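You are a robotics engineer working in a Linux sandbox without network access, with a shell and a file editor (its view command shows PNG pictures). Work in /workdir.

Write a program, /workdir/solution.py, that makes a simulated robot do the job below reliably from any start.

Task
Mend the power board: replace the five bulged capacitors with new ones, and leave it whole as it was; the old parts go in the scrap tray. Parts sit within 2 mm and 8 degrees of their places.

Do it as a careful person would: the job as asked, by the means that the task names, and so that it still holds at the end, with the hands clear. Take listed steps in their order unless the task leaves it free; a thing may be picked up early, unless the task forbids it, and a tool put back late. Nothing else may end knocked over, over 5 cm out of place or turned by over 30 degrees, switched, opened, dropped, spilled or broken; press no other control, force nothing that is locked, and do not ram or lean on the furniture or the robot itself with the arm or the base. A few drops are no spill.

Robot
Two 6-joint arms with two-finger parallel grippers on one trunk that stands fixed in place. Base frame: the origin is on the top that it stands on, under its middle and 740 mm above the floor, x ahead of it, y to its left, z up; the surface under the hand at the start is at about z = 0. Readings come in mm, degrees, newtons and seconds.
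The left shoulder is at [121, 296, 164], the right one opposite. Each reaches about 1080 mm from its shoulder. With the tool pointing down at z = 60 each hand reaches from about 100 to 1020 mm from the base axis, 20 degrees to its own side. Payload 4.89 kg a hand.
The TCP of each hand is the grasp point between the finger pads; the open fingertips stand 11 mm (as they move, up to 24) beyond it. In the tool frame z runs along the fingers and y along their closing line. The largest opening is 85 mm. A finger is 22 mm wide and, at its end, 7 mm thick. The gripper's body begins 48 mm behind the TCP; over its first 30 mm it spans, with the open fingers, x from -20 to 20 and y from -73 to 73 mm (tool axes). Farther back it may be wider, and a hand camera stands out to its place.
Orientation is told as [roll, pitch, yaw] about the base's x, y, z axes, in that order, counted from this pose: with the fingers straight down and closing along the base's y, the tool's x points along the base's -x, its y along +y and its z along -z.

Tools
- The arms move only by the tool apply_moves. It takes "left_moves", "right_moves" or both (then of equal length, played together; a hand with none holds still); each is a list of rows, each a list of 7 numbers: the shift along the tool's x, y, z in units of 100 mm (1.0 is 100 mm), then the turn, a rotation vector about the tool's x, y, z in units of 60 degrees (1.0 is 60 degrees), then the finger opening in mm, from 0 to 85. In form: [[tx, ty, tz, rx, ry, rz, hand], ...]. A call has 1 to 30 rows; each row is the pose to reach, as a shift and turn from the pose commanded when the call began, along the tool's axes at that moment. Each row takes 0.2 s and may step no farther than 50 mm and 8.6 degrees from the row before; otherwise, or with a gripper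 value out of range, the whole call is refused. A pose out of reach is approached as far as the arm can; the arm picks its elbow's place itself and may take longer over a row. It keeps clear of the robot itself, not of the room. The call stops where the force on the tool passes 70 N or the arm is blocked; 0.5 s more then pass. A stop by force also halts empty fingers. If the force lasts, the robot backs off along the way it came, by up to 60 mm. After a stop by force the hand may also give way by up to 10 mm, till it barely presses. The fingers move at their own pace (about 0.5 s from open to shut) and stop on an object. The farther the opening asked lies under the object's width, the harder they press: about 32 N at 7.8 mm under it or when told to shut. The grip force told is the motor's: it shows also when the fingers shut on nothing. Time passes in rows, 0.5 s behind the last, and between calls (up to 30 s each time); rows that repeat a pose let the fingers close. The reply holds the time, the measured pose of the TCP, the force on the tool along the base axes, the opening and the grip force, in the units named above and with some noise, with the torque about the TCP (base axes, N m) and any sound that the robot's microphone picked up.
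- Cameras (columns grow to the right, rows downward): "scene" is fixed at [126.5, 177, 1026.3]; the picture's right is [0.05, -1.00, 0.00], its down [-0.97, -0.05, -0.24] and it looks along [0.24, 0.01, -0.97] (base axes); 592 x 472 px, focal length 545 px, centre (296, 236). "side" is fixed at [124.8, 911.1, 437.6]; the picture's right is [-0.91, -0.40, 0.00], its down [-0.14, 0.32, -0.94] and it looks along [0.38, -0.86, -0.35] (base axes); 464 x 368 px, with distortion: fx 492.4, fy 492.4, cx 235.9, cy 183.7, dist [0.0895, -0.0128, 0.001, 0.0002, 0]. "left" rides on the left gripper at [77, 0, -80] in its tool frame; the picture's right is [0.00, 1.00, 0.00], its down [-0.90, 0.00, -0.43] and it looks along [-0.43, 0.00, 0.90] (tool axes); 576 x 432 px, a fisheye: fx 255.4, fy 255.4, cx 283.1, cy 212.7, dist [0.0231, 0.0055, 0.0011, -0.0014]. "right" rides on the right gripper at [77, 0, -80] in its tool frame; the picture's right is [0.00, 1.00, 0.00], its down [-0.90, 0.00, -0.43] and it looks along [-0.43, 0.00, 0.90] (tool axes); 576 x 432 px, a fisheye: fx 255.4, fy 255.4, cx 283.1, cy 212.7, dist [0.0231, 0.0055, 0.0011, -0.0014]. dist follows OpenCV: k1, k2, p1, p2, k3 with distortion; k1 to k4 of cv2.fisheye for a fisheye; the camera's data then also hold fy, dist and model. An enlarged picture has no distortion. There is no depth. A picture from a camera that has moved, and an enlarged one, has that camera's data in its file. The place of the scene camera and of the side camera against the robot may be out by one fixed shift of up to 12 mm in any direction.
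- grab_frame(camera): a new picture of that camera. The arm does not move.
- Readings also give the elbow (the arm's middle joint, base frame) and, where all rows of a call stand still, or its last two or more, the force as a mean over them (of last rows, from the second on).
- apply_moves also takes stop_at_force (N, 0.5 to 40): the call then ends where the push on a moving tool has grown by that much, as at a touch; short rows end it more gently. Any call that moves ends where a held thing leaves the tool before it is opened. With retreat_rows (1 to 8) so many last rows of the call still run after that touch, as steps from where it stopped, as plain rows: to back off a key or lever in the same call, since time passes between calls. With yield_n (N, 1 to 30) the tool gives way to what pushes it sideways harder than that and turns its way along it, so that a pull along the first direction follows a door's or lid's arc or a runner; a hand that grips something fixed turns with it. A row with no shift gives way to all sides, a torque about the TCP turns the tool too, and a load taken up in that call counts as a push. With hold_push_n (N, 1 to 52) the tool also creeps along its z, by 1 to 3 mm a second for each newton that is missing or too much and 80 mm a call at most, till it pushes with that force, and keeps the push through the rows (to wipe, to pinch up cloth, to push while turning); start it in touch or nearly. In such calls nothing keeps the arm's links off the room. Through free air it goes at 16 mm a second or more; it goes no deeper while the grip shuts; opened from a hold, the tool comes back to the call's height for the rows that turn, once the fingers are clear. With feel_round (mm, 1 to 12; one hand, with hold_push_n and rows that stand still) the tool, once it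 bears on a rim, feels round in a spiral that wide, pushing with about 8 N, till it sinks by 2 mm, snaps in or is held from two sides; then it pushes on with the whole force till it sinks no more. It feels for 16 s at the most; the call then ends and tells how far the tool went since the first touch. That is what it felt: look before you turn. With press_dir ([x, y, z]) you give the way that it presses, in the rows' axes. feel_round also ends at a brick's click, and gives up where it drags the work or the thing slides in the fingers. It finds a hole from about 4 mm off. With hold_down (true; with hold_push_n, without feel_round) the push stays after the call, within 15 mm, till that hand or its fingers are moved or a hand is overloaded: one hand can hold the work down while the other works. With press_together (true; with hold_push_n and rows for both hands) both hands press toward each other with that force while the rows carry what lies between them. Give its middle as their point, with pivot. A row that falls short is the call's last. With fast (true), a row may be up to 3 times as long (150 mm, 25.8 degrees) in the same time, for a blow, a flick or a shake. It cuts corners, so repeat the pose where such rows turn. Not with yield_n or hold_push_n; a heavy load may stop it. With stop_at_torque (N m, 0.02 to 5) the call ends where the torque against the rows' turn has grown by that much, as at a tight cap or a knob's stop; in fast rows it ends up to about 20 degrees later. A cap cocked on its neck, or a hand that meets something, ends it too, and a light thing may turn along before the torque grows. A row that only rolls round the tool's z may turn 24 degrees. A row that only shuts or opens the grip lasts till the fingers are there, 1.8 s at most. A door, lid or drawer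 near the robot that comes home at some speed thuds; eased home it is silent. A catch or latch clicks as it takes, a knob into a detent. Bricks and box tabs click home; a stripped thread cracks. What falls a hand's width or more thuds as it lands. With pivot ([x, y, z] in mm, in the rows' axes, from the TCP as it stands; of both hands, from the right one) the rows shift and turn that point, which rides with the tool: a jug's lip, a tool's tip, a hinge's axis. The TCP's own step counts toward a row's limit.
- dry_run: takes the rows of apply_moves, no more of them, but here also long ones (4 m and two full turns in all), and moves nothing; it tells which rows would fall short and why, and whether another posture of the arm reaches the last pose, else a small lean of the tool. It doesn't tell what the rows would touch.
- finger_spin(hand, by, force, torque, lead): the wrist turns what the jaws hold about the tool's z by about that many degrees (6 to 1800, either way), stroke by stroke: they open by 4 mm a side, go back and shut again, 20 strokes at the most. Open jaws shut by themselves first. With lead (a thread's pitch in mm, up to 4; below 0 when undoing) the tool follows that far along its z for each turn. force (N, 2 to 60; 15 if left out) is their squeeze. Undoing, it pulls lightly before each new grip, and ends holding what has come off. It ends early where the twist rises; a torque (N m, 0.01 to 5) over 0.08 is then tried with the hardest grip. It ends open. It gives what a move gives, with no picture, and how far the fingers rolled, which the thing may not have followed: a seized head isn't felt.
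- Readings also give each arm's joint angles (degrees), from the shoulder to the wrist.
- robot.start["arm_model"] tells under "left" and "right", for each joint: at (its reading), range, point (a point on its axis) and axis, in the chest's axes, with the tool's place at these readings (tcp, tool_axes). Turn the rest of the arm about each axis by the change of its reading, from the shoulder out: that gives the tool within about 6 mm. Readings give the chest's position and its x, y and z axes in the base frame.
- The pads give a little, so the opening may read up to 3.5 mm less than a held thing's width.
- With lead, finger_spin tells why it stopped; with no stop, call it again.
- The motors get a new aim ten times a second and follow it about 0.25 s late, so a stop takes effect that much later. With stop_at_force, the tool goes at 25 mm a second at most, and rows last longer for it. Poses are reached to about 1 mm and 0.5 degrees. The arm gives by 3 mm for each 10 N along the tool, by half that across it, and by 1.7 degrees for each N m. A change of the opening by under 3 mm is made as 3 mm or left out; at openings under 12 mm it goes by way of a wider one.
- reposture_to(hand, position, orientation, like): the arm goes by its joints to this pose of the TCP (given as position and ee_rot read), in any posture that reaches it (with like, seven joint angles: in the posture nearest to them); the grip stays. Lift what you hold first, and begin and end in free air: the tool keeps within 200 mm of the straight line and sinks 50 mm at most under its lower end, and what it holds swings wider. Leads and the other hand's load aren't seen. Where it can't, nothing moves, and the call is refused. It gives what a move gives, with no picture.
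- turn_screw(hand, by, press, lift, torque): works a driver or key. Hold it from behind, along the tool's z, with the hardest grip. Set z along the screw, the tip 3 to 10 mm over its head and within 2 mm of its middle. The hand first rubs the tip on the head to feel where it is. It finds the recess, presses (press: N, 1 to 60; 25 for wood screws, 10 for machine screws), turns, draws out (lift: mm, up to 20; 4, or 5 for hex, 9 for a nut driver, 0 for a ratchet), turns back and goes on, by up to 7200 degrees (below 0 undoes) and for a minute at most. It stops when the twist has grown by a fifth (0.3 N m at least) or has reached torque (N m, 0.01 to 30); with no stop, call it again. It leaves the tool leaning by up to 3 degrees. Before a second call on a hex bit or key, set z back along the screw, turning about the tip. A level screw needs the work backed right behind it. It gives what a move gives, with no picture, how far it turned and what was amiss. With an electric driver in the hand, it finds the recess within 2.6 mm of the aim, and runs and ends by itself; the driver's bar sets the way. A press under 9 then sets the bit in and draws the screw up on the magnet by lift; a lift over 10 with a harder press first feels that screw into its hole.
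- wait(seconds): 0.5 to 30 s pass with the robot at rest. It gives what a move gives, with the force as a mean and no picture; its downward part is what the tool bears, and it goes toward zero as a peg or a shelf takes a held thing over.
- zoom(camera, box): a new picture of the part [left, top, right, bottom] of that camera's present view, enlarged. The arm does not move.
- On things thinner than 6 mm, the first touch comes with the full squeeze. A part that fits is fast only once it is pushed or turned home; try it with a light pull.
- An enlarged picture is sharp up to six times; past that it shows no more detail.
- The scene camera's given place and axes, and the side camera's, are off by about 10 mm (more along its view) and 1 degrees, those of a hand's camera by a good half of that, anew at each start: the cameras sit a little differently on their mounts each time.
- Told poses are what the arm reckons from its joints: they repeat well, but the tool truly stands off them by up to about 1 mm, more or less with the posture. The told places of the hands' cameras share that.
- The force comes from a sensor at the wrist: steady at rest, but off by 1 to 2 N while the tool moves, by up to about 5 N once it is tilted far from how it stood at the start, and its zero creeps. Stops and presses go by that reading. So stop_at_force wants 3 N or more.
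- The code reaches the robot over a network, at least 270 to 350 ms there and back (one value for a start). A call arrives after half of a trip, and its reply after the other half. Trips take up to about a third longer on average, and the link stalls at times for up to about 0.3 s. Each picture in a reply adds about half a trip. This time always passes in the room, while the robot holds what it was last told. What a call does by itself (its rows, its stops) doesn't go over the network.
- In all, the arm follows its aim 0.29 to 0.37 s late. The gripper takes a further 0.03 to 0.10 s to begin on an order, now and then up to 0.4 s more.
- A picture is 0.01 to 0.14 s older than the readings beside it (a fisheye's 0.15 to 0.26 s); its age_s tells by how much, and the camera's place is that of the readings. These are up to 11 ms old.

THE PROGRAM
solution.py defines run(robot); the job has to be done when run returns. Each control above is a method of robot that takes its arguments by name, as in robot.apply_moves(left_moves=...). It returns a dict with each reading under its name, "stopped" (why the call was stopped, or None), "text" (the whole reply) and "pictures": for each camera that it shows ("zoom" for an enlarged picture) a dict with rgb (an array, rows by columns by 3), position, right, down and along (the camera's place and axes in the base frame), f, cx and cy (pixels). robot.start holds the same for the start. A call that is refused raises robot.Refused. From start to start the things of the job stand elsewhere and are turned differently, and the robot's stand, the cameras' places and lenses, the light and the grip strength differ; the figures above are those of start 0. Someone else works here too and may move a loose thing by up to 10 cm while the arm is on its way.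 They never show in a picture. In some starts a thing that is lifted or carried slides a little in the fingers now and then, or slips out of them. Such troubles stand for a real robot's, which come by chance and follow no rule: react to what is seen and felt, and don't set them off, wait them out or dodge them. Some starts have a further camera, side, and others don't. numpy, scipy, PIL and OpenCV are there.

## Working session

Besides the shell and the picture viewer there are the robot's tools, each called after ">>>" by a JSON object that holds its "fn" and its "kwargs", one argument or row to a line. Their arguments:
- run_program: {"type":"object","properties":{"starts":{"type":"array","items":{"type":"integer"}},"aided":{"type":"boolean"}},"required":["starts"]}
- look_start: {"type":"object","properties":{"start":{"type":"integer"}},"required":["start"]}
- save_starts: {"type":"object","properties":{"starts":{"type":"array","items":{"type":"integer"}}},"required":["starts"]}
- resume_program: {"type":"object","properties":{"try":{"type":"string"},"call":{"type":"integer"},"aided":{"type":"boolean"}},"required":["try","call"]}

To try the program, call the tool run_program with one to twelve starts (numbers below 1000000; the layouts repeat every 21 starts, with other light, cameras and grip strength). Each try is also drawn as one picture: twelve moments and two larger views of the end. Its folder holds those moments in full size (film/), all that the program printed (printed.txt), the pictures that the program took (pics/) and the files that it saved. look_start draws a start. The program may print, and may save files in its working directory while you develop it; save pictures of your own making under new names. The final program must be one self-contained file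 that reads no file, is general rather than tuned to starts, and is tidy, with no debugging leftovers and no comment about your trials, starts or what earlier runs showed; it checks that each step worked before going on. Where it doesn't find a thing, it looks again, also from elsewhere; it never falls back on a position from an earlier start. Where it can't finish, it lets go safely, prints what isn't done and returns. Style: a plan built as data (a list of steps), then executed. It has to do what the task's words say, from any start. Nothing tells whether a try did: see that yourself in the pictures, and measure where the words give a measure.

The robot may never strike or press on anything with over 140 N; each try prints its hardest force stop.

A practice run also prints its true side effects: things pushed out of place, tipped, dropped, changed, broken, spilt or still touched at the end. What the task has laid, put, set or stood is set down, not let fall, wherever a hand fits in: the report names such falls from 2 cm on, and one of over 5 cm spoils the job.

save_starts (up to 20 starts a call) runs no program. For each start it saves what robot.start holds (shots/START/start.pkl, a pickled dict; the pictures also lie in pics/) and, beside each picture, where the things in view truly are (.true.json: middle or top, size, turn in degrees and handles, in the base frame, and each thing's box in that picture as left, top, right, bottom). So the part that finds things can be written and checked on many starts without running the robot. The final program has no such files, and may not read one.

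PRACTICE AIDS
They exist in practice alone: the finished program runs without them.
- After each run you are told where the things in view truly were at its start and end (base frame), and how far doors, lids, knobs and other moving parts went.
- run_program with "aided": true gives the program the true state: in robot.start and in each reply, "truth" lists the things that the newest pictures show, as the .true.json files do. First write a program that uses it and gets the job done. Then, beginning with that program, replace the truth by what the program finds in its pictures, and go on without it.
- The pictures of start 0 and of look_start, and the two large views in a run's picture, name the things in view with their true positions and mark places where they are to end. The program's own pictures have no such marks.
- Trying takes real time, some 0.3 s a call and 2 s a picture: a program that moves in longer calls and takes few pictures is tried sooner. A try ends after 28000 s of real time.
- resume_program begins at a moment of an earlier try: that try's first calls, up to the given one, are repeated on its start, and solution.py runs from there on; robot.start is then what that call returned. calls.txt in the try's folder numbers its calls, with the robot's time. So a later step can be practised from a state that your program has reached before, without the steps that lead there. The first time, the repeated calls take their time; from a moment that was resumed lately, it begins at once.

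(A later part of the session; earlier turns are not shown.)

```bash
cd /workdir && cat src/f_bench.py src/d_find.py
```

```text
# ---------------------------------------------------------------- the bench: what stands where

def cheapest(cost, count):
    order = np.argsort(cost)[:count]
    return order[np.isfinite(cost[order])]


class Bench:
    """What is known of the things on the table, and the looks that find it out."""

    def __init__(self, robot):
        self.robot, self.arm, self.idle_arm = robot, Arm(robot, "right"), Arm(robot, "left")
        self.hub = np.array([330.0, 60.0, 0.0])      # the middle of the arm's working area
        self.board = self.mat = self.tray = self.leaflet = None
        self.holders, self.loose = [], []
        self.is_old = {socket: True for socket in SOCKETS}      # the sockets that hold a part
        self.fixed = {"robot": [Cylinder(pose(self.idle_arm.base * (1, 1, 0)), 85, 0, 230),
                                Cylinder(pose(), 70, 0, 140), Cylinder(pose((-85, 0, 0)), 35, 0, 900)]}
        self.cloth = []
        self.note_walls(1000, self.arm.base[1] - 110)

    def seat(self, socket, old=False):
        """The part as it sits in the socket."""
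        height = PCB_TOP + socket.size.length / 2
        return Part(socket.size, old, self.board @ flat(socket.x, socket.y, socket.stripe, height))

    def seated(self):
        return [] if self.board is None else [self.seat(socket, old) for socket, old in self.is_old.items()]

    @staticmethod
    def bodies(parts, but):
        return [solid for part in parts if not but or norm(part.centre - but.centre) > 8 for solid in part.solids()]

    def hard(self, but=None):
        return [solid for solids in self.fixed.values() for solid in solids] + self.bodies(self.seated(), but)

    def solids(self, but=None):
        return self.hard(but) + self.bodies(self.loose, but) + self.cloth

    def way_to(self, end):
        return self.arm.route(end, self.solids(), self.hub)

    def travel(self, way):
        """Goes along a way; if the arm is held up, it comes back a little."""
        arm, start = self.arm, self.arm.aim
        if not way:
            raise OutOfReach("there is no clear way")
        if arm.play(way + way[-1:]) or norm(place_of(arm.at - way[-1])) > 8:
            reached = norm(untwist(inv(arm.at) @ np.array(way)), axis=1).argmin()
            arm.play(arm.line(arm.aim, way[reached - 2] if reached > 1 else start, 20))
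            raise Obstructed("the arm was held up on its way")

    def look(self, target, radius, far, side=0.0, slant=0.0, yaw=None):
        """A picture of a ball round the target, from about this far, this side and this slant off the vertical."""
        arm = self.arm
        sides, slants, farther, spin, up, aside = combinations(
            side + np.arange(0, 360, 30), (0.1, 15, 28, 44), (1, 1.25), range(0, 360, 30), (12, 20, 28), (-20, 0, 20))
        outward = turn(heading(sides + 90), slants)[:, :3, 2]
        poses = (frame(target + outward * (far * farther)[:, None], -outward, X)
                 @ turn(UP, spin) @ turn(Y, aside) @ turn(X, -up) @ inv(arm.mount))
        wide = min(np.degrees(np.arctan(radius / far)), 30)
        cost = (between(outward, turn(heading(side + 90), slant)[:3, 2]) + arm.effort(poses) + 30 * (farther - 1)
                + between(poses[:, :3, 2], -UP) / 6 + abs(aside) / 10
                + np.maximum(np.hypot(up, aside) + wide - 45, 0) + np.maximum(wide - up - 6, 0) / 2)
        if yaw is not None:
            cost += abs(wrap(bearing(-poses[:, :3, 0]) - yaw)) / 2
        poses = poses[cheapest(np.where(arm.reaches(poses), cost, np.inf), 3000)]
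        for first in range(0, len(poses), 150):
            batch = poses[first:first + 150]
            for end in batch[arm.room(batch, self.solids()) > 15][:3]:
                way = self.way_to(end)
                if way and arm.allows(way):
                    self.travel(way)
                    return arm.snap(target, radius) if radius < far else arm.snap()
        raise OutOfReach("no place to look from")

    def make_room(self):
        """Raises both hands over everything, and swings the idle arm back beside the trunk."""
        for arm in (self.arm, self.idle_arm):
            arm.play(arm.line(arm.aim, pose((*arm.aim[:2, 3], 380), TOOL_DOWN)))
        idle, stops = self.idle_arm, [self.idle_arm.aim]
        for swing in np.linspace(idle.side * idle.joints(idle.aim)[0], 164, 10):
            reach = np.interp(swing, (90, 164), (280, 330))
            x, y, _ = idle.base + reach * heading(swing) + idle.side * idle.offset * heading(swing + 90)
            stops.append(flat(x, y, swing, 380) @ pose(axes=TOOL_DOWN))
        idle.play([T for a, b in zip(stops, stops[1:]) for T in idle.line(a, b)])
        _, centres, radii = idle.solve(idle.at)
        self.fixed["idle arm"] = [Cylinder(pose(centre), r, -r, r) for centre, r in zip(centres, radii)]

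    def overviews(self):
        """Wide pictures of the table, from its middle first and then from round about."""
        for shift in ((-30, -30, 0), (-40, 270, 0), (-170, 100, 0), (-20, -270, 0), (150, 420, 0), (150, -420, 0)):
            with suppress(OutOfReach):
                yield self.look(self.hub + shift, 600, 450, yaw=0)

    def find_board(self):
        """Finds the board and the leaflet, and learns from the board's marks how the camera sits on the hand."""
        for view in self.overviews():
            board, score = locate(view, BOARD_LOOK, pose(view.position * (1, 1, 0)), 400)
            if score > 0.5:
                break
        else:
            raise Trouble("the board is not in sight")
        self.place_board(board)
        self.note_surroundings(view)
        self.note_leaflet(view)
        facing = self.look(place_of(self.leaflet), 600, 380, bearing(self.leaflet[:3, 2]), 44)
        self.note_leaflet(facing)
        views = [self.look(carry(self.board, (0, 0, PCB_TOP)), 135, 240, side, slant, yaw)
                 for side, slant, yaw in ((90, 28, -90), (180, 28, -30), (0, 15, 0), (-90, 28, 90))]
        board, self.arm.mount_error = adjust(views, self.board)
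        self.place_board(board)
        view.at, facing.at = (wide.told @ twist(self.arm.mount_error) for wide in (view, facing))
        self.note_surroundings(view)
        self.note_leaflet(facing)

    def place_board(self, at):
        self.board, self.fixed["board"] = at, [Box(at, *corners) for corners in BOARD_BOXES]

    def note_walls(self, far, right):
        """Keeps the arm within the table's far and right edges, where walls may stand."""
        self.fixed["walls"] = [Box(pose(), (far, -2000, 0), (2000, 2000, 2000)),
                               Box(pose(), (-2000, -2000, 0), (2000, right, 2000))]

    def note_surroundings(self, view):
        points = grid(0, 1000, -900, 600, 0, 4)
        table = points[ndimage.binary_opening(view.sample(points, view.colours["green"]) > 0.5, np.ones((9, 9)))]
        self.note_walls(table[:, 0].max(initial=self.hub[0] + 300), table[:, 1].min(initial=self.arm.base[1] - 110) + 5)
        DEBUG("walls", table[:, 0].max(), table[:, 1].min())
        self.mat = locate(view, MAT_LOOK, self.board, 120, 40)[0]
        self.fixed["mat"] = [slab(self.mat, MAT, MAT_TOP)]
        self.note_tray(view, self.board, 400)

    def note_leaflet(self, view):
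        """Notes where the leaflet stands; if that is in doubt, it is given a wider berth."""
        searches = [(self.board, 400)] + ([] if self.leaflet is None else [(self.leaflet @ inv(LEAFLET_FACE), 40, 18)])
        at, score = best_of(locate(view, LEAFLET_LOOK, *search) for search in searches)
        half = np.array([LEAFLET_WIDTH + 200 * (score < 0.7), LEAFLET_LENGTH]) / 2
        DEBUG("leaflet", carry(at, (0, 96.5, 0)), bearing(at[:3, 0]), score)
        self.leaflet = at @ LEAFLET_FACE
        self.fixed["leaflet"] = [Box(self.leaflet, (*-half, -120), (*half, 0))] if score > 0.45 else []

    def note_tray(self, view, around, reach):
        at, score = locate(view, TRAY_LOOK, around, reach)
        if score > 0.6:
            self.tray, (x, y) = at, np.array(TRAY) / 2 - 2
            self.fixed["tray"] = [slab(self.tray, TRAY, TRAY_FLOOR)] + [
                slab(self.tray @ pose(side * middle), size, TRAY_RIM)
                for side in (-1, 1) for middle, size in ((x * X, (4, TRAY[1])), (y * Y, (TRAY[0], 4)))]
        return score > 0.6

    def find_tray(self):
        if self.tray is None and not any(self.note_tray(view, self.board, 500) for view in self.overviews()):
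            raise Trouble("the tray is not in sight")

    def in_tray(self, part):
        return np.all(abs(carry(inv(self.tray), part.centre)) < (TRAY[0] / 2 - 8, TRAY[1] / 2 - 8, TRAY_RIM + 8))

    def on_board(self, part):
        return np.all(abs(carry(inv(self.board), part.centre)[:2]) < np.array(BOARD_PLATE) / 2)

    @staticmethod
    def blobs(view, shade, height, least, most):
        """The middles of a map's patches, seen on a level plane, with an area in these bounds; the densest first."""
        points = grid(-330, 330, -330, 330, height, 2) + view.position * (1, 1, 0)
        shade = view.sample(points, shade)
        labels, count = ndimage.label(ndimage.binary_closing(shade > 0.5, iterations=2))
        density = np.array(ndimage.maximum(blurred(shade, 3), labels, range(count + 1)))
        patches = (points[labels == k] for k in np.argsort(-density) if k and density[k] > 0.2)
        return [cells.mean(0) for cells in patches if least < 4 * len(cells) < most]

    def find_holders(self):
        """Finds the holders, and the cloth, on the transformer's side of the board."""
        view = self.look(carry(self.mat, (-260, 0, 0)), 600, 330)
        points = carry(self.mat, grid(-700, 500, -400, 400, 10, 4))
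        cloth = ndimage.binary_opening(view.sample(points, view.colours["yellow"]) > 0.5, iterations=2)
        cloth &= distance(self.fixed["board"], points + 10 * UP) > 19
        self.cloth = [Heap(points, cloth, 20), Heap(points, ndimage.binary_erosion(cloth, iterations=3), 50)]
        view, found = self.arm.snap(carry(self.mat, (-220, 0, 0)), 135), []
        for spot in self.blobs(view, view.colours["dark"], HOLDER_TOP, 400, 2400):
            if self.fixed["mat"][0].distance(spot) < HOLDER_TOP and distance(self.fixed["board"], spot) > 5:
                found.append(locate(view, HOLDER_LOOK, pose((*spot[:2], self.mat[2, 3]), self.mat[:3, :3]), 12, 45))
        self.fixed["holders"] = [slab(at, (HOLDER_SIDE,) * 2, HOLDER_TOP) for at, score in found if score > 0.45]
        self.holders = [(at, score) for at, score in found if score > 0.65]
        DEBUG("holders", np.array([(*carry(inv(self.mat), place_of(at))[:2], score) for at, score in found]))
        if not self.holders:
            raise Trouble("no holder is in sight")

    def inspect(self, spot, old, slant):
        """Looks at a place from three sides, and notes the loose parts there."""
        first = bearing(place_of(self.arm.at @ self.arm.mount) - spot)
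        views = [self.look(spot, 75, 190, first + side, slant) for side in (0, 120, 240)]
        known = [part for part in self.seated() if part.old == old]
        found = [part.moved(pose(UP * np.clip(-distance(self.hard(), part.lowest), 0, 2)))
                 for part in find_parts(views, old, spot, 51, known)]
        self.loose = found + [part for part in self.loose if part.old != old or (
            norm((part.centre - spot)[:2]) > 40 and all(norm(part.centre - new.centre) > 18 for new in found))]

    def unexplained(self, view, old):
        """The places where a wide picture shows sleeves of one kind that belong to no known part."""
        shade = view.colours["old" if old else "new"].copy()
        for part in self.seated() + self.loose:
            view.blot(shade, part.centre + 1.25 * (part.hull() - part.centre))
        if self.fixed["leaflet"]:
            view.blot(shade, carry(self.leaflet, patch(-210, 210, -125, 155, 0, 140)))
        return self.blobs(view, shade, 15, 120, 6000)

    def missing(self, old):
        """How many parts of one kind are neither in their sockets nor at a known place."""
        return len(SOCKETS) - sum(part.old == old for part in self.seated() + self.loose)

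    def find_loose(self, old):
        """Searches till all the parts of one kind are accounted for; a second look at a place is a flatter one."""
        views, tried = self.overviews(), []
        while self.missing(old) > 0 and (view := next(views, None)):
            DEBUG("spots", np.round(self.unexplained(view, old)))
            here = []
            while self.missing(old) > 0:
                spots = [spot for spot in self.unexplained(view, old)
                         if sum(norm(spot - other) < 20 for other in tried + 2 * here) < 2]
                if not spots:
                    break
                here.append(spots[0])
                with suppress(OutOfReach):
                    self.inspect(spots[0], old, 44 if any(norm(spots[0] - other) < 35 for other in tried) else 28)
            tried += here


# ---------------------------------------------------------------- finding the board, tray, holders and leaflet

def climb(score, seeds, spread, rounds, keep=20, tries=30):
    """Improves the best of the seed poses by ever smaller random steps. Returns poses and scores, best first."""
    random = np.random.default_rng(0)
    poses = seeds[np.argsort(-score(seeds))[:keep]]
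    for k in range(rounds):
        steps = random.normal(size=(len(poses), tries, 6)) * spread * 0.82 ** k
        steps[:, 0] = 0
        tried = poses[:, None] @ twist(steps)
        scores = score(tried.reshape(-1, 4, 4)).reshape(len(poses), tries)
        poses = tried[np.arange(len(poses)), scores.argmax(1)]
    order = np.argsort(-scores.max(1))
    return poses[order], scores.max(1)[order]


def patch(x0, x1, y0, y1, z, step):
    return grid(x0, x1, y0, y1, z, step).reshape(-1, 3)


def border(size, z, margins, count=6):
    """Points round a rectangle, at these margins outside it."""
    along = np.linspace(-0.85, 0.85, count)
    square = np.array([corner for s in (-1, 1) for a in along for corner in ((s, a), (a, s))])
    return np.array([(*xy, z) for margin in margins for xy in square * (np.array(size) / 2 + margin)])


# How each thing looks: points in its frame, the colour that shows there, and a weight (below 0: it must not).
BOARD_LOOK = ((patch(-55, 105, -60, 60, PCB_TOP, 20), "pcb", 1), (border(BOARD_PLATE, 8, (3, 9)), "mat", 1),
              (border(BOARD_PLATE, 8, (-3, -9)), "ground", -1), (patch(86, 104, 14, 54, 42, 9), "dark", 0.3),
              (patch(-97, -73, -18, 46, 70, 8), "pcb", -0.5), (patch(-101, -75, -52, -44, 29, 8), "green", 0.2))
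MAT_LOOK = ((border(MAT, MAT_TOP, (-3, -10, -30), 12), "mat", 1), (border(MAT, MAT_TOP, (3, 10, 30), 12), "mat", -1))
TRAY_LOOK = ((border(TRAY, TRAY_RIM, (-3, -9, -30)), "red", 1), (border(TRAY, TRAY_RIM, (3, 9, 20)), "red", -1))
HOLDER_LOOK = ((border((HOLDER_SIDE,) * 2, HOLDER_TOP, (-1, -3, -8), 4), "dark", 1),
               (border((HOLDER_SIDE,) * 2, HOLDER_TOP - 3, (2, 5), 4), "dark", -1),
               (patch(-2, 2, -2, 2, HOLDER_TOP - 3, 2), "mat", 0.5))
LEAFLET_FACE = turn(X, LEAFLET_SLOPE) @ pose((0, LEAFLET_LENGTH / 2, 0))
LEAFLET_LOOK = ((carry(LEAFLET_FACE, border((LEAFLET_WIDTH, LEAFLET_LENGTH), 0, (-3, -9, -25), 10)), "white", 1),
                (patch(-205, 205, -12, -2, 0, 10), "ground", 1), (patch(-205, 205, 2, 12, 0, 10), "ground", -1),
                (carry(turn(X, LEAFLET_SLOPE), [(s * x, y, 0) for s in (-1, 1) for x in (213, 220, 230)
                                                for y in (3, 15, 30)]), "ground", 0.5))


def best_of(sightings):
    return max(sightings, key=lambda sighting: sighting[1])


def locate(view, look, around, reach, swing=None):
    """The pose on the table, within reach and swing of a guess, where the picture best shows a thing, and its score.

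    Without a swing the thing may be turned any way."""
    def score(poses):
        total = sum(weight * view.sample(carry(poses, points), view.colours[colour]).mean(-1)
                    for points, colour, weight in look)
        return total / sum(max(weight, 0) for *_, weight in look)

    if swing is None:
        return best_of(locate(view, look, around @ turn(UP, yaw), reach, 30) for yaw in range(0, 360, 60))
    scatter = np.random.default_rng(0).uniform(-1, 1, (int(400 + reach ** 2 / 40), 6))
    seeds = around @ twist(scatter * (reach, reach, 0, 0, 0, swing))
    step = min(reach / 2, 20)
    poses, scores = climb(score, seeds, (step, step, 0, 0, 0, min(swing / 2, 14)), 20, keep=12)
    return poses[0], scores[0]


def screw(x, y):
    return np.hypot(x, y) < 3.0


def terminal(x, y):
    return np.hypot(np.minimum(abs(x), abs(abs(x) - 9)), y) < 2.4


def plus(x, y):
    return (np.minimum(abs(x), abs(y)) < 0.5) & (np.maximum(abs(x), abs(y)) < 2.7)


def footprint(size):
    """The drawing of an empty socket, with its white mark toward x."""
    def drawing(x, y):
        ring, hole = np.hypot(x, y) - size.radius - 5, np.hypot(abs(x) - PIN_SPAN / 2, y)
        return np.where(hole < 2.25, 0.5 * (hole > 1), (ring < 0) & ((ring > -0.6) | (x > PIN_SPAN / 2)))
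    return drawing


# The fine marks of the board: place, drawing (light on dark) and half the drawing's sides.
BOARD_MARKS = ([((x, y, 19.7), screw, (4, 4)) for x in (-108, 108) for y in (-62, 62)]
               + [((-88, -48, 29.1), terminal, (13, 4))]
               + [((s.x, s.y, PCB_TOP) - heading(s.stripe) * (s.size.radius + 8.5), plus, (4, 4)) for s in SOCKETS])


def vertex(before, peak, after):
    return (before - after) / (2 * np.minimum(before - 2 * peak + after, -1e-9))


def match(view, at, drawing, half, reach, covers=(), step=0.2):
    """Where a drawing lies in the plane of a pose, and how well it fits there; the covers hide some of it."""
    def sheet(margin):
        return grid(-half[0] - margin, half[0] + margin, -half[1] - margin, half[1] + margin, 0, step)

    wanted = blurred(drawing(sheet(0)[..., 0], sheet(0)[..., 1]).astype(np.float32), 1)
    clear = np.ones(view.rgb.shape[:2], np.uint8)
    for cover in covers:
        view.blot(clear, cover)
    fits = cv2.matchTemplate(view.sample(carry(at, sheet(reach))).min(-1), wanted, cv2.TM_CCOEFF_NORMED,
                             mask=view.sample(carry(at, sheet(0)), clear) if covers else None)
    row, column = np.unravel_index(fits.argmax(), fits.shape)
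    if not (0 < row < len(fits) - 1 and 0 < column < len(fits) - 1):
        return place_of(at), 0.0
    peak = np.array([column + vertex(*fits[row, column - 1:column + 2]), row + vertex(*fits[row - 1:row + 2, column])])
    return carry(at, (*(peak * step - reach), 0)), fits[row, column]


def sight_marks(view, board, reach):
    """The board's marks that the picture shows, each with its pixel."""
    found = [(place, *match(view, board @ pose(place), drawing, half, reach)) for place, drawing, half in BOARD_MARKS]
    return [(view, place, view.project(point)) for place, point, fit in found if fit > 0.65]


def adjust(views, rough):
    """The board's pose and the error of the camera's mount that explain where its marks are seen."""
    boards, found = [locate(view, BOARD_LOOK, rough, 30, 6)[0] for view in views], np.zeros(12)
    doubt = np.array([50, 50, 1, 0.1, 0.1, 20] + [8, 8, 8, 1, 1, 1])

    def misfit(x):
        at, error = rough @ twist(x[:6]), twist(x[6:])
        pixels = [view.project(carry(at, place), view.told @ error) - pixel for view, place, pixel in sightings]
        return np.concatenate(pixels + [0.4 * x / doubt])

    for reach in (16, 4, 1.6):
        sightings = [s for view, at in zip(views, boards) for s in sight_marks(view, at, reach)]
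        found = least_squares(misfit, found, x_scale=doubt, loss="soft_l1", f_scale=0.4).x
        for view in views:
            view.at = view.told @ twist(found[6:])
        boards = [rough @ twist(found[:6])] * len(views)
    if np.sum(norm(misfit(found)[:-12].reshape(-1, 2), axis=1) < 1.5) < 3.5 * len(views):
        raise Trouble("too few of the board's marks are seen")
    return boards[0], found[6:]
```

```bash
cd /workdir && cat src/c_view.py src/e_parts.py w/dev.py w/t_lay.py
```

```text
# ---------------------------------------------------------------- pictures

# Lowest and highest hue, and least saturation.
COLOURS = {"mat": (195, 214, 0.45), "new": (215, 255, 0.33), "old": (9, 30, 0.3), "pcb": (16, 44, 0.2),
           "green": (110, 185, 0.17), "red": (-20, 9, 0.45), "yellow": (42, 58, 0.6)}


def ramp(values, middle, width):
    return np.clip((values - middle) / width + 0.5, 0, 1)


def blurred(image, sigma):
    return cv2.GaussianBlur(image, (0, 0), sigma)


def camera_pose(picture):
    axes = np.stack([picture["right"], picture["down"], picture["along"]], 1)
    return pose(picture["position"], Rotation.from_matrix(axes).as_matrix())


class View:
    """A picture with the pose of its camera."""

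    def __init__(self, picture, told, mount_error):
        self.picture, self.rgb = picture, np.asarray(picture["rgb"], np.float32)
        self.told, self.at = told, told @ twist(mount_error)
        self.focal = np.array([picture["f"], picture.get("fy", picture["f"])])
        self.middle = np.array([picture["cx"], picture["cy"]]) - 0.5
        self.fisheye = picture["dist"] if picture.get("model") == "fisheye" else None
        self.of_grip = False        # the part in it lies between the pads, which blur its sides

    @property
    def position(self):
        return place_of(self.at)

    @cached_property
    def colours(self):
        """For each colour, a map of how well each pixel shows it (0 to 1)."""
        hue, saturation, value = cv2.split(cv2.cvtColor(blurred(self.rgb, 0.8), cv2.COLOR_RGB2HSV))
        hue, value = (hue + 40) % 360 - 40, value / np.float32(np.percentile(value, 70) + 1)
        maps = {name: ramp(hue, low, 4) * ramp(hue, high, -4) * ramp(saturation, least, 0.12) * ramp(value, 0.1, 0.1)
                for name, (low, high, least) in COLOURS.items()}
        maps["white"] = ramp(saturation, 0.22, -0.1) * ramp(value, 0.5, 0.2)
        maps["dark"] = ramp(saturation, 0.36, -0.16) * ramp(value, 0.55, -0.2)
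        maps["ground"] = maps["mat"] + maps["green"]
        return maps

    @cached_property
    def shades(self):
        """The picture on a scale on which an edge is as strong in shadow as in light."""
        return np.log(blurred(self.rgb, 0.9) + np.float32(20))

    def project(self, points, at=None):
        at = self.at if at is None else at
        local = (points - place_of(at)) @ at[:3, :3]
        if self.fisheye is None:
            return local[..., :2] / np.maximum(local[..., 2:], 1) * self.focal + self.middle
        off = norm(local[..., :2], axis=-1, keepdims=True) + 1e-9
        angle = np.arctan2(off, local[..., 2:])
        bent = angle * (1 + sum(k * angle ** (2 * i + 2) for i, k in enumerate(self.fisheye)))
        return local[..., :2] / off * bent * self.focal + self.middle

    def sample(self, points, image=None, outside=0.0):
        """The picture's values (or those of a map made from it) at a 2D array of points."""
        pixels = self.project(points).astype(np.float32)
        return cv2.remap(self.rgb if image is None else image, pixels, None, cv2.INTER_LINEAR,
                         borderMode=cv2.BORDER_CONSTANT, borderValue=(outside,) * 4)

    def shows(self, points, margin=2):
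        pixels = self.project(points)
        return np.all((pixels >= margin) & (pixels < np.array(self.rgb.shape[1::-1]) - 1 - margin), -1)

    def scale(self, point):
        """About how many pixels a millimetre spans at the point."""
        return norm(self.project(point + np.eye(3)) - self.project(point)) / np.sqrt(2)

    def blot(self, image, points):
        """Clears what lies behind these points from a map."""
        cv2.fillConvexPoly(image, cv2.convexHull(self.project(points).round().astype(np.int32)), 0)


# ---------------------------------------------------------------- finding capacitors

STRIPE_HALF_ANGLE, LID_INSET, CHAMFERS = 24.7, 3.0, ((0.7, 1.15), (1.15, 1.15))
ON_STRIPE = abs(wrap(np.arange(0, 360, 5))) < STRIPE_HALF_ANGLE


def silhouette(size, eye, count):
    """The outline seen from an eye (or each of many) in the part's frame, as points of a unit cylinder.

    It comes in four runs: both sides, the top rim and the bottom rim."""
    facing = bearing(eye)[..., None]
    wide = np.degrees(np.arccos(np.minimum(size.radius / norm(eye[..., :2], axis=-1, keepdims=True), 1)))
    share = np.linspace(-1, 1, 2 * count + 1)[1::2]
    runs = [heading(facing + side * wide) + UP * (0.76 * share[:, None] + 0.12) for side in (-1, 1)]
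    for end in (1, -1):
        open_to_view = end * eye[..., 2:] > size.length / 2
        runs.append(heading(facing + np.where(open_to_view, 180 + share * (180 - wide), share * wide)) + end * UP)
    return np.concatenate(runs, -2)


def edges(part, view, count=24):
    """Points on the sleeve's edges that the view should show, the way along each and off it; in the part's frame."""
    radius, half = part.size.radius, part.size.length / 2
    eye = carry(inv(part.at), view.position)
    sides, *rims = np.split(silhouette(part.size, eye, count), (2 * count, 3 * count))
    sparse = int(np.clip(0.8 * norm(eye) / norm(eye[:2]), 1, 6))      # foreshortened lines get fewer points
    runs = [] if view.of_grip else [(sides[::sparse] * (radius, radius, half), UP, sides[::sparse])]
    for rim, (inward, down) in zip(rims, CHAMFERS):
        corners = rim * (radius, radius, half - down), rim * (radius - inward, radius - inward, half)
        across = np.cross(np.cross(UP, rim), corners[0] - eye)
        outer = abs(dot(across, corners[0])) > abs(dot(across, corners[1]))
        runs.append((np.where(outer[:, None], *corners), np.cross(UP, rim), rim))
    if between(eye - half * UP, UP) < 76:
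        ring = heading(np.linspace(0, 360, 2 * count, endpoint=False))
        runs.append((ring * (radius - LID_INSET) + (half - 0.15) * UP, np.cross(UP, ring), -ring))
    for side in heading(np.array([-STRIPE_HALF_ANGLE, STRIPE_HALF_ANGLE])):
        inward = X - side * side[0]
        if between((eye - radius * side)[:2], side[:2]) < 65:
            runs.append((radius * side + sides[:count:sparse] * half * UP, UP, inward))
        if between(eye - half * UP, UP) < 60:
            runs.append((np.linspace(radius - 2.3, radius - 1, 4)[:, None] * side + half * UP, side, inward))
    points, along, away = np.concatenate([np.broadcast_arrays(*run) for run in runs], 1)
    across = unit(np.cross(along, points - eye))
    return points, along, across * np.where(dot(across, away) < 0, -1, 1)[:, None]


def seek_edges(part, view, reach):
    """For the part's edges: points, directions across, the nearest such edge in the picture, and its strength."""
    points, along, across = edges(part, view)
    offsets = np.arange(-reach - 0.7, reach + 0.75, 0.1)
    lines = [carry(part.at, (points + k * along)[:, None] + offsets[:, None] * across[:, None]) for k in (0, -0.6, 0.6)]
    shades = np.array([view.sample(line, view.shades) for line in lines])
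    sleeve = view.sample(lines[0], view.colours[part.colour])
    steps = shades[:, :, 8:-4] - shades[:, :, 4:-8]
    contrast = norm(steps.mean(0), axis=-1)
    inner, offsets = contrast[:, 1:-1], offsets[7:-7]
    even = np.maximum(inner - norm(steps.std(0), axis=-1)[:, 1:-1], 0)
    peaks = ((inner >= contrast[:, :-2]) & (inner >= contrast[:, 2:])) * (1 + 0.8 * (sleeve[:, :-14] - sleeve[:, 14:]))
    best = np.argmax(peaks * np.sqrt(np.minimum(even, 0.6)) * np.exp(-0.7 * (offsets / reach) ** 2), 1)
    rows = np.arange(len(points))
    shift = offsets[best] + 0.1 * np.clip(vertex(*(contrast[rows, best + k] for k in range(3))), -1, 1)
    seen = carry(part.at, points + shift[:, None] * across)
    strength = np.minimum(peaks * ramp(even, 0.08, 0.12), 1)[rows, best] * view.shows(seen)
    return points, across @ part.at[:3, :3].T, seen, strength


def fit_edges(part, views, reaches, about=None, doubt=(9, 9, 9, 30, 30, 30)):
    """The part moved till its edges lie on those in the pictures, scored by the share of them that do.

    The doubt tells how far it may be off along and about the axes of a pose. Each of several views may also
    be off a little by itself, as the arm is."""
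    about = part.at if about is None else about
    firmness = np.power([*doubt] + [0.4 if len(views) > 1 else 0.001] * 3 * len(views), -2.0)
    found = np.zeros(len(firmness))

    def placed(x):
        return about @ twist(x) @ inv(about) @ part.at

    def measure(k, reach):
        poses = pose(found[6:].reshape(-1, 3)[k]) @ placed(found[:6] + 0.01 * np.eye(7, 6))
        points, across, seen, strength = seek_edges(replace(part, at=poses[6]), views[k], reach)
        misses = dot(carry(poses, points) - seen, across)
        slopes = np.hstack([(misses[:6] - misses[6]).T / 0.01, np.kron(np.eye(len(views))[k], across)])
        return misses[6], slopes, strength

    for reach in reaches:
        misses, slopes, strength = map(np.concatenate, zip(*[measure(k, reach) for k in range(len(views))]))
        step = 0 * found
        for _ in range(4):
            pull = slopes.T * strength / (1 + ((misses + slopes @ step) / (0.3 * reach)) ** 2) / 0.5 ** 2
            step = -np.linalg.solve(pull @ slopes + np.diag(firmness), pull @ misses + firmness * found)
        found = found + step
    shares = [measure(k, 0.4 if len(views) > 1 else 0.2)[2].mean() for k in range(len(views))]
    return replace(part, at=placed(found[:6]), score=np.mean(shares))


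def skin(part, views, radius, height, normal):
    """Round each circle on the part: how much of it is in view, looks like sleeve, and looks white."""
    ring = heading(np.arange(0, 360, 5))[:, None]
    points = carry(part.at, ring * np.reshape(radius, (-1, 1)) + UP * np.reshape(height, (-1, 1)))
    normals = (ring * normal[0] + UP * normal[1]) @ part.at[:3, :3].T
    totals = 0
    for view in views:
        facing = np.maximum(dot(normals, unit(view.position - points)) - 0.1, 0) * view.shows(points)
        shades = [view.sample(points, view.colours[colour]) for colour in (part.colour, "white")]
        totals = totals + np.mean([facing, facing * shades[0], facing * shades[1]], -1)
    return totals / len(views)


def sleeve_skin(part, views):
    radius, half = part.size.radius, part.size.length / 2
    return (skin(part, views, radius, np.linspace(-0.7, 0.85, 9) * half, (1, 0))
            + 0.5 * skin(part, views, radius - np.array([1.2, 2.0]), half, (0, 1)))


def turn_to_stripe(part, views):
    _, sleeve, white = sleeve_skin(part, views)
    return replace(part, at=part.at @ turn(UP, 5 * ndimage.uniform_filter1d(white - sleeve, 9, mode="wrap").argmax()))


def pin_gleam(part, views):
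    """How clearly two bright pins stand at the part's foot, whichever way it is rolled."""
    ring = heading(np.arange(0, 360, 6))[:, None] * PIN_SPAN / 2
    pins = carry(part.at, ring - UP * (part.size.length / 2 + np.linspace(0.8, PIN_LENGTH - 0.7, 6))[:, None])
    gleam = 0
    for view in views:
        aside = 1.4 * unit(np.cross(part.axis, pins - view.position))
        middle, *beside = (view.sample(pins + k * aside, view.shades).min(-1) for k in (0, -1, 1))
        gleam = gleam + ramp(middle - np.maximum(*beside), 0.25, 0.3).mean(1)
    return (gleam + np.roll(gleam, len(ring) // 2)).max() / 2 / len(views)


def rated(part, views):
    """The fitted part, its score (0 to about 1) now also telling how well its colours, lid and pins match."""
    radius, half, sharp = part.size.radius, part.size.length / 2, part.score
    side, sleeve, white = sleeve_skin(part, views)
    _, sleeve_on_lid, _ = skin(part, views, np.linspace(0.2, 0.65, 4) * radius, half, (0, 1)).mean(1)
    foot, sleeve_on_foot, _ = skin(part, views, np.linspace(0.2, 0.65, 4) * radius, -half, (0, -1)).mean(1)
    coloured = ((4 * half * np.where(ON_STRIPE, white, sleeve + 0.4 * white).mean() + radius * sleeve_on_foot)
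                / (4 * half * side.mean() + radius * foot + 1e-6))
    wrong_end = min(1, 3 * sleeve_on_lid) + min(1, 2 * (foot - sleeve_on_foot))
    DBG[:] = sharp, coloured, sleeve_on_lid, foot - sleeve_on_foot, pin_gleam(part, views)
    return replace(part, score=sharp * np.sqrt(coloured) - 0.25 * wrong_end + 0.2 * min(pin_gleam(part, views), 0.5))
DBG = np.zeros(5)


def refine(part, views):
    """The best fit near a rough pose, with either end as the top."""
    fits = []
    for flip in (0, 180):
        trial = turn_to_stripe(replace(part, at=part.at @ turn(X, flip)), views)
        trial = turn_to_stripe(fit_edges(trial, views, (4, 3, 2, 1.5)), views)
        fits.append(rated(fit_edges(trial, views, (1.5, 1, 0.6)), views))
    return max(fits, key=lambda fit: fit.score)


def rough_score(poses, size, views, sleeves):
    """A quick, forgiving measure of how well a part at each pose explains the pictures."""
    total, extent = 0, np.array([size.radius, size.radius, size.length / 2])
    for view, sleeve in zip(views, sleeves):
        eye = carry(inv(poses), [view.position])[:, 0]
        outline = silhouette(size, eye, 5)
        without_lid = silhouette(size, np.minimum(eye, (np.inf, np.inf, 0)), 5)
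        flank = heading(bearing(eye)[:, None] + np.tile((-50, -25, 0, 25, 50), 4)) + UP * np.repeat(
            (-0.85, -0.3, 0.3, 0.85), 5)[:, None]
        inside = carry(poses, np.concatenate([without_lid * (extent - (1.5, 1.5, 3)), flank * extent], 1))
        on_flank = (view.sample(inside, sleeve) + 0.7 * view.sample(inside, view.colours["white"])).mean(1)
        on_foot = view.sample(carry(poses, (0.75 * heading(np.arange(0, 360, 45)) - UP) * extent), sleeve).mean(1)
        foot_share = np.minimum(unit(eye)[:, 2], 0) ** 4
        within, beyond = carry(poses, outline * (extent - 1.5)), carry(poses, outline * (extent + 1.2))
        contrast = norm(view.sample(within, view.shades) - view.sample(beyond, view.shades), axis=-1)
        total = (total + on_flank + foot_share * (on_foot - on_flank)
                 + (0.8 * ramp(contrast, 0.25, 0.4) - view.sample(beyond, sleeve)).mean(1))
    return total


def distinct(poses, count):
    chosen = []
    for at in poses:
        if all(norm(place_of(at - other)) > 4 or abs(at[:3, 2] @ other[:3, 2]) < 0.96 for other in chosen):
            chosen.append(at)
    return chosen[:count]


def shows_stripe(part, view):
    _, sleeve, white = (np.sum(shade[ON_STRIPE]) for shade in sleeve_skin(part, [view]))
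    return white > 2 * sleeve + 1


def follow(part, view, about, doubt):
    """A part that has hardly moved, fitted to one more picture."""
    part = fit_edges(part, [view], (3, 2, 1.5), about, np.multiply(doubt, (1, 1, 1, 0.3, 0.3, 0.3)))
    rolled = turn_to_stripe(part, [view])
    return fit_edges(rolled if shows_stripe(rolled, view) else part, [view], (1.5, 1, 0.6, 0.5), about, doubt)


def find_in_grip(part, view, tool):
    """The held part as the picture shows it: as it was gripped, or slid and swivelled between the pads."""
    about = frame(part.centre, part.axis, tool[:3, 1] + 1e-3 * tool[:3, 0])
    unmoved = follow(part, view, about, (0.7, 1, 0.7, 0.3, 1, 4))
    x, z, swivel = combinations(range(-12, 13, 3), range(-12, 13, 2), range(-24, 25, 6))
    poses = about @ pose(np.stack([x, 0 * x, z], -1)) @ turn(Y, swivel) @ inv(about) @ unmoved.at
    likely = rough_score(poses, part.size, [view], [view.colours[part.colour]]) - norm([x, z, swivel / 2], axis=0) / 100
    fits = [follow(replace(part, at=at), view, about, (3, 0.5, 3, 0.3, 8, 4)) for at in poses[np.argsort(-likely)[:6]]]
    fits.append(follow(unmoved, view, about, (3, 0.5, 3, 0.3, 8, 4)))
    slid = max(fits, key=lambda fit: fit.score)
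    DBG[:2] = unmoved.score, slid.score
    return slid if slid.score > unmoved.score + 0.08 else unmoved


def find_parts(views, old, around, reach, known):
    """The capacitors of one kind, other than the known ones, that the views show within reach of a place."""
    parts, random = [], np.random.default_rng(0)
    sleeves = [view.colours["old" if old else "new"].copy() for view in views]
    for part, (view, sleeve) in product(known, zip(views, sleeves)):
        view.blot(sleeve, part.hull())
    space = np.array([patch(-reach, reach, -reach, reach, z, 3) for z in range(10, 46, 3)]) + around * (1, 1, 0)
    untried = 1 - space[..., 2] / 200

    def common(maps):
        return untried * np.min([view.sample(space, blurred(shade, 5 * view.scale(around)))
                                 for view, shade in zip(views, maps)], 0)

    for _ in range(8):
        filled = common(sleeves)
        if filled.max() < 0.22:
            break
        off = norm((space - space.reshape(-1, 3)[filled.argmax()])[..., :2], axis=-1)
        solid = (off < 24) * common([sleeve + view.colours["white"] for view, sleeve in zip(views, sleeves)]) ** 4
        centres = random.choice(space.reshape(-1, 3), 1800, p=solid.ravel() / solid.sum())
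        leanings = np.resize([(1, 1, 1), (1, 1, 0), (1, 1, 1), (1, 1, 0), (1, 1, 20)], centres.shape)
        seeds = frame(centres, random.normal(size=centres.shape) * leanings, (0.3, 0.5, 0.8))
        fits = []
        for size in (LARGE, SMALL):
            poses, _ = climb(lambda T: rough_score(T, size, views, sleeves), seeds, (2, 2, 2, 10, 10, 0), 9, 16, 20)
            fits += [refine(Part(size, old, at), views) for at in distinct(poses, 3)]
        best = max(fits, key=lambda fit: fit.score)
        LOG.append((filled.max(), sorted([(round(float(f.score), 2), f.size.name[0]) for f in fits])[::-1]))
        if best.score > 0.6 and distance([solid for part in parts + known for solid in part.solids()], best.centre) > 7:
            parts.append(best)
            for view, sleeve in zip(views, sleeves):
                view.blot(sleeve, best.hull())
        else:
            untried = untried * (off > 14)
    return parts
LOG = []


# ======== development only
import json, time as _time, builtins
np.set_printoptions(suppress=True, precision=2, linewidth=220)
_N=[0]; _J=[None]; _C=[0]; _LOGF=[None]; _OUT=[]
def _fmt(a):
    if isinstance(a,Part): return f"<{a.colour} {a.size.name} {a.centre.round(1)} tilt {a.tilt:.1f} hd {bearing(a.axis):.0f} sc {a.score:.2f}>"
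    if isinstance(a,(float,np.floating)): return f"{a:.2f}"
    if isinstance(a,list) and a and isinstance(a[0],Part): return ' '.join(map(_fmt,a))
    return str(a).replace('\n','')
def DEBUG(*a):
    if _LOGF[0] is None: _LOGF[0]=open('log.txt','w')
    t=_J[0].arm.reply.get('clock',0) if _J[0] else 0
    builtins.print(f"[{t:5.0f} c{_C[0]} p{_N[0]-1}]",*map(_fmt,a),file=_LOGF[0],flush=True)
def print(*a): DEBUG('PRINT',*a); builtins.print(*a)
_snap=Arm.snap
def _snap2(self,target=None,radius=None):
    import sys
    v=_snap(self,target,radius); pic=v.picture; f=sys._getframe(1); name=f.f_code.co_name
    if name=='look': name=f.f_back.f_code.co_name
    d={k:(x.tolist() if isinstance(x,np.ndarray) else x) for k,x in pic.items() if k!='rgb'}
    d.update(told=v.told,tool=self.at,cal=self.mount_error,target=target,board=_J[0].board,held=self.held and [self.held.size.name,self.held.old,self.held.at],truth=_T[0])
    p=f.f_locals.get('part') or (self.held and self.held.moved(self.at))
    if isinstance(p,Part): d['part']=[p.size.name,p.old,p.at]
    n=f'd{_N[0]:03d}_{name.strip("<>")}'; _N[0]+=1
    json.dump(d,open(n+'.json','w'),default=lambda o:o.tolist()); cv2.imwrite(n+'.png',pic['rgb'][...,::-1]); return v
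Arm.snap=_snap2
_T=[None]
class _Rob:
    def __init__(s,r): s.r=r; s.start=r.start; s.Refused=r.Refused
    def __getattr__(s,n):
        def f(**k):
            _C[0]+=1; out=getattr(s.r,n)(**k)
            if out.get('pictures') and 'truth' in out: _T[0]=out['truth']
            if out.get('stopped'): DEBUG('  stopped:',out['stopped'].split(': ',1)[-1][:70])
            for l in out['text'].splitlines():
                if 'heard' in l or 'leant' in l or (n=='dry_run' and 'short' in l): DEBUG('  ',l[:200])
            return out
        return f
_ji=Job.__init__
def _ji2(self,robot): _ji(self,robot); _J[0]=self
Job.__init__=_ji2
_fp=find_parts
def find_parts(*a):
    LOG.clear(); r=_fp(*a); DEBUG('found',r,[l[1][0] for l in LOG]); return r
_adj=adjust
def adjust(*a):
    r=_adj(*a); DEBUG('adjust',untwist(r[0]),r[1],[len(sight_marks(v,r[0],1)) for v in a[0]]); return r
_to=Job.take_out
def _to2(self,socket):
    if socket.name=='C5':
        json.dump(dict(board=self.board,tray=self.tray,leaflet=self.leaflet,mat=self.mat,holders=[h for h,_ in self.holders],loose=[[p.size.name,p.old,p.at] for p in self.loose]),open('bench.json','w'),default=lambda o:o.tolist())
    return _to(self,socket)
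PLAN=[tuple(_to2 if x is _to else x for x in p) for p in PLAN]
_run=run
def run(robot):
    t=_time.process_time()
    try: _run(_Rob(robot))
    finally: print('END clock',_J[0].arm.reply.get('clock'),'cpu',round(_time.process_time()-t),'calls',_C[0],'pics',_N[0])
import sys,json,pickle,glob,importlib,numpy as np
sys.path.insert(0,'/workdir'); sys.path.insert(0,'/workdir/w')
S=importlib.import_module(sys.argv[1])
if hasattr(S,'DEBUG'): S.DEBUG=lambda *a:None
class R:
    start=pickle.load(open('/workdir/shots/0/start.pkl','rb'))
    class Refused(Exception): pass
class Done(Exception): pass
b=json.load(open(sorted(glob.glob('/workdir/runs/*/bench.json'))[-1]))
j=S.Job(R); j.place_board(np.array(b['board'])); j.mat=np.array(b['mat']); j.fixed['mat']=[S.slab(j.mat,S.MAT,S.MAT_TOP)]
j.holders=[(np.array(h),.9) for h in b['holders']]; j.fixed['holders']=[S.slab(h,(38,38),11) for h,_ in j.holders]
j.arm.allows=lambda p:True
def tr(way): raise Done(way[-1])
j.travel=tr
j.arm.aim=j.arm.at=S.pose(S.place_of(j.holders[0][0])+60*S.UP,S.TOOL_DOWN)
for size in (S.SMALL,S.LARGE):
  for deep in (4,12,20):
    row=[]
    for lean in (-150,-110,-70,-45,-38,0,58,65,80,110,150,180):
        tip=S.fingertip(2*size.radius); a=np.radians(lean)
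        j.arm.held=S.Part(size,False,S.frame((0,0,tip-deep),(np.sin(a),0,-np.cos(a)),S.Y)); j.arm.grip_width=2*size.radius
        try: j.put_down()
        except Done as d: row.append('%5.1f'%(S.carry(d.args[0],j.arm.held.hull())[:,2].min()-22))
        except S.Trouble as t: row.append(' none')
    print(size.name,deep,*row)
```

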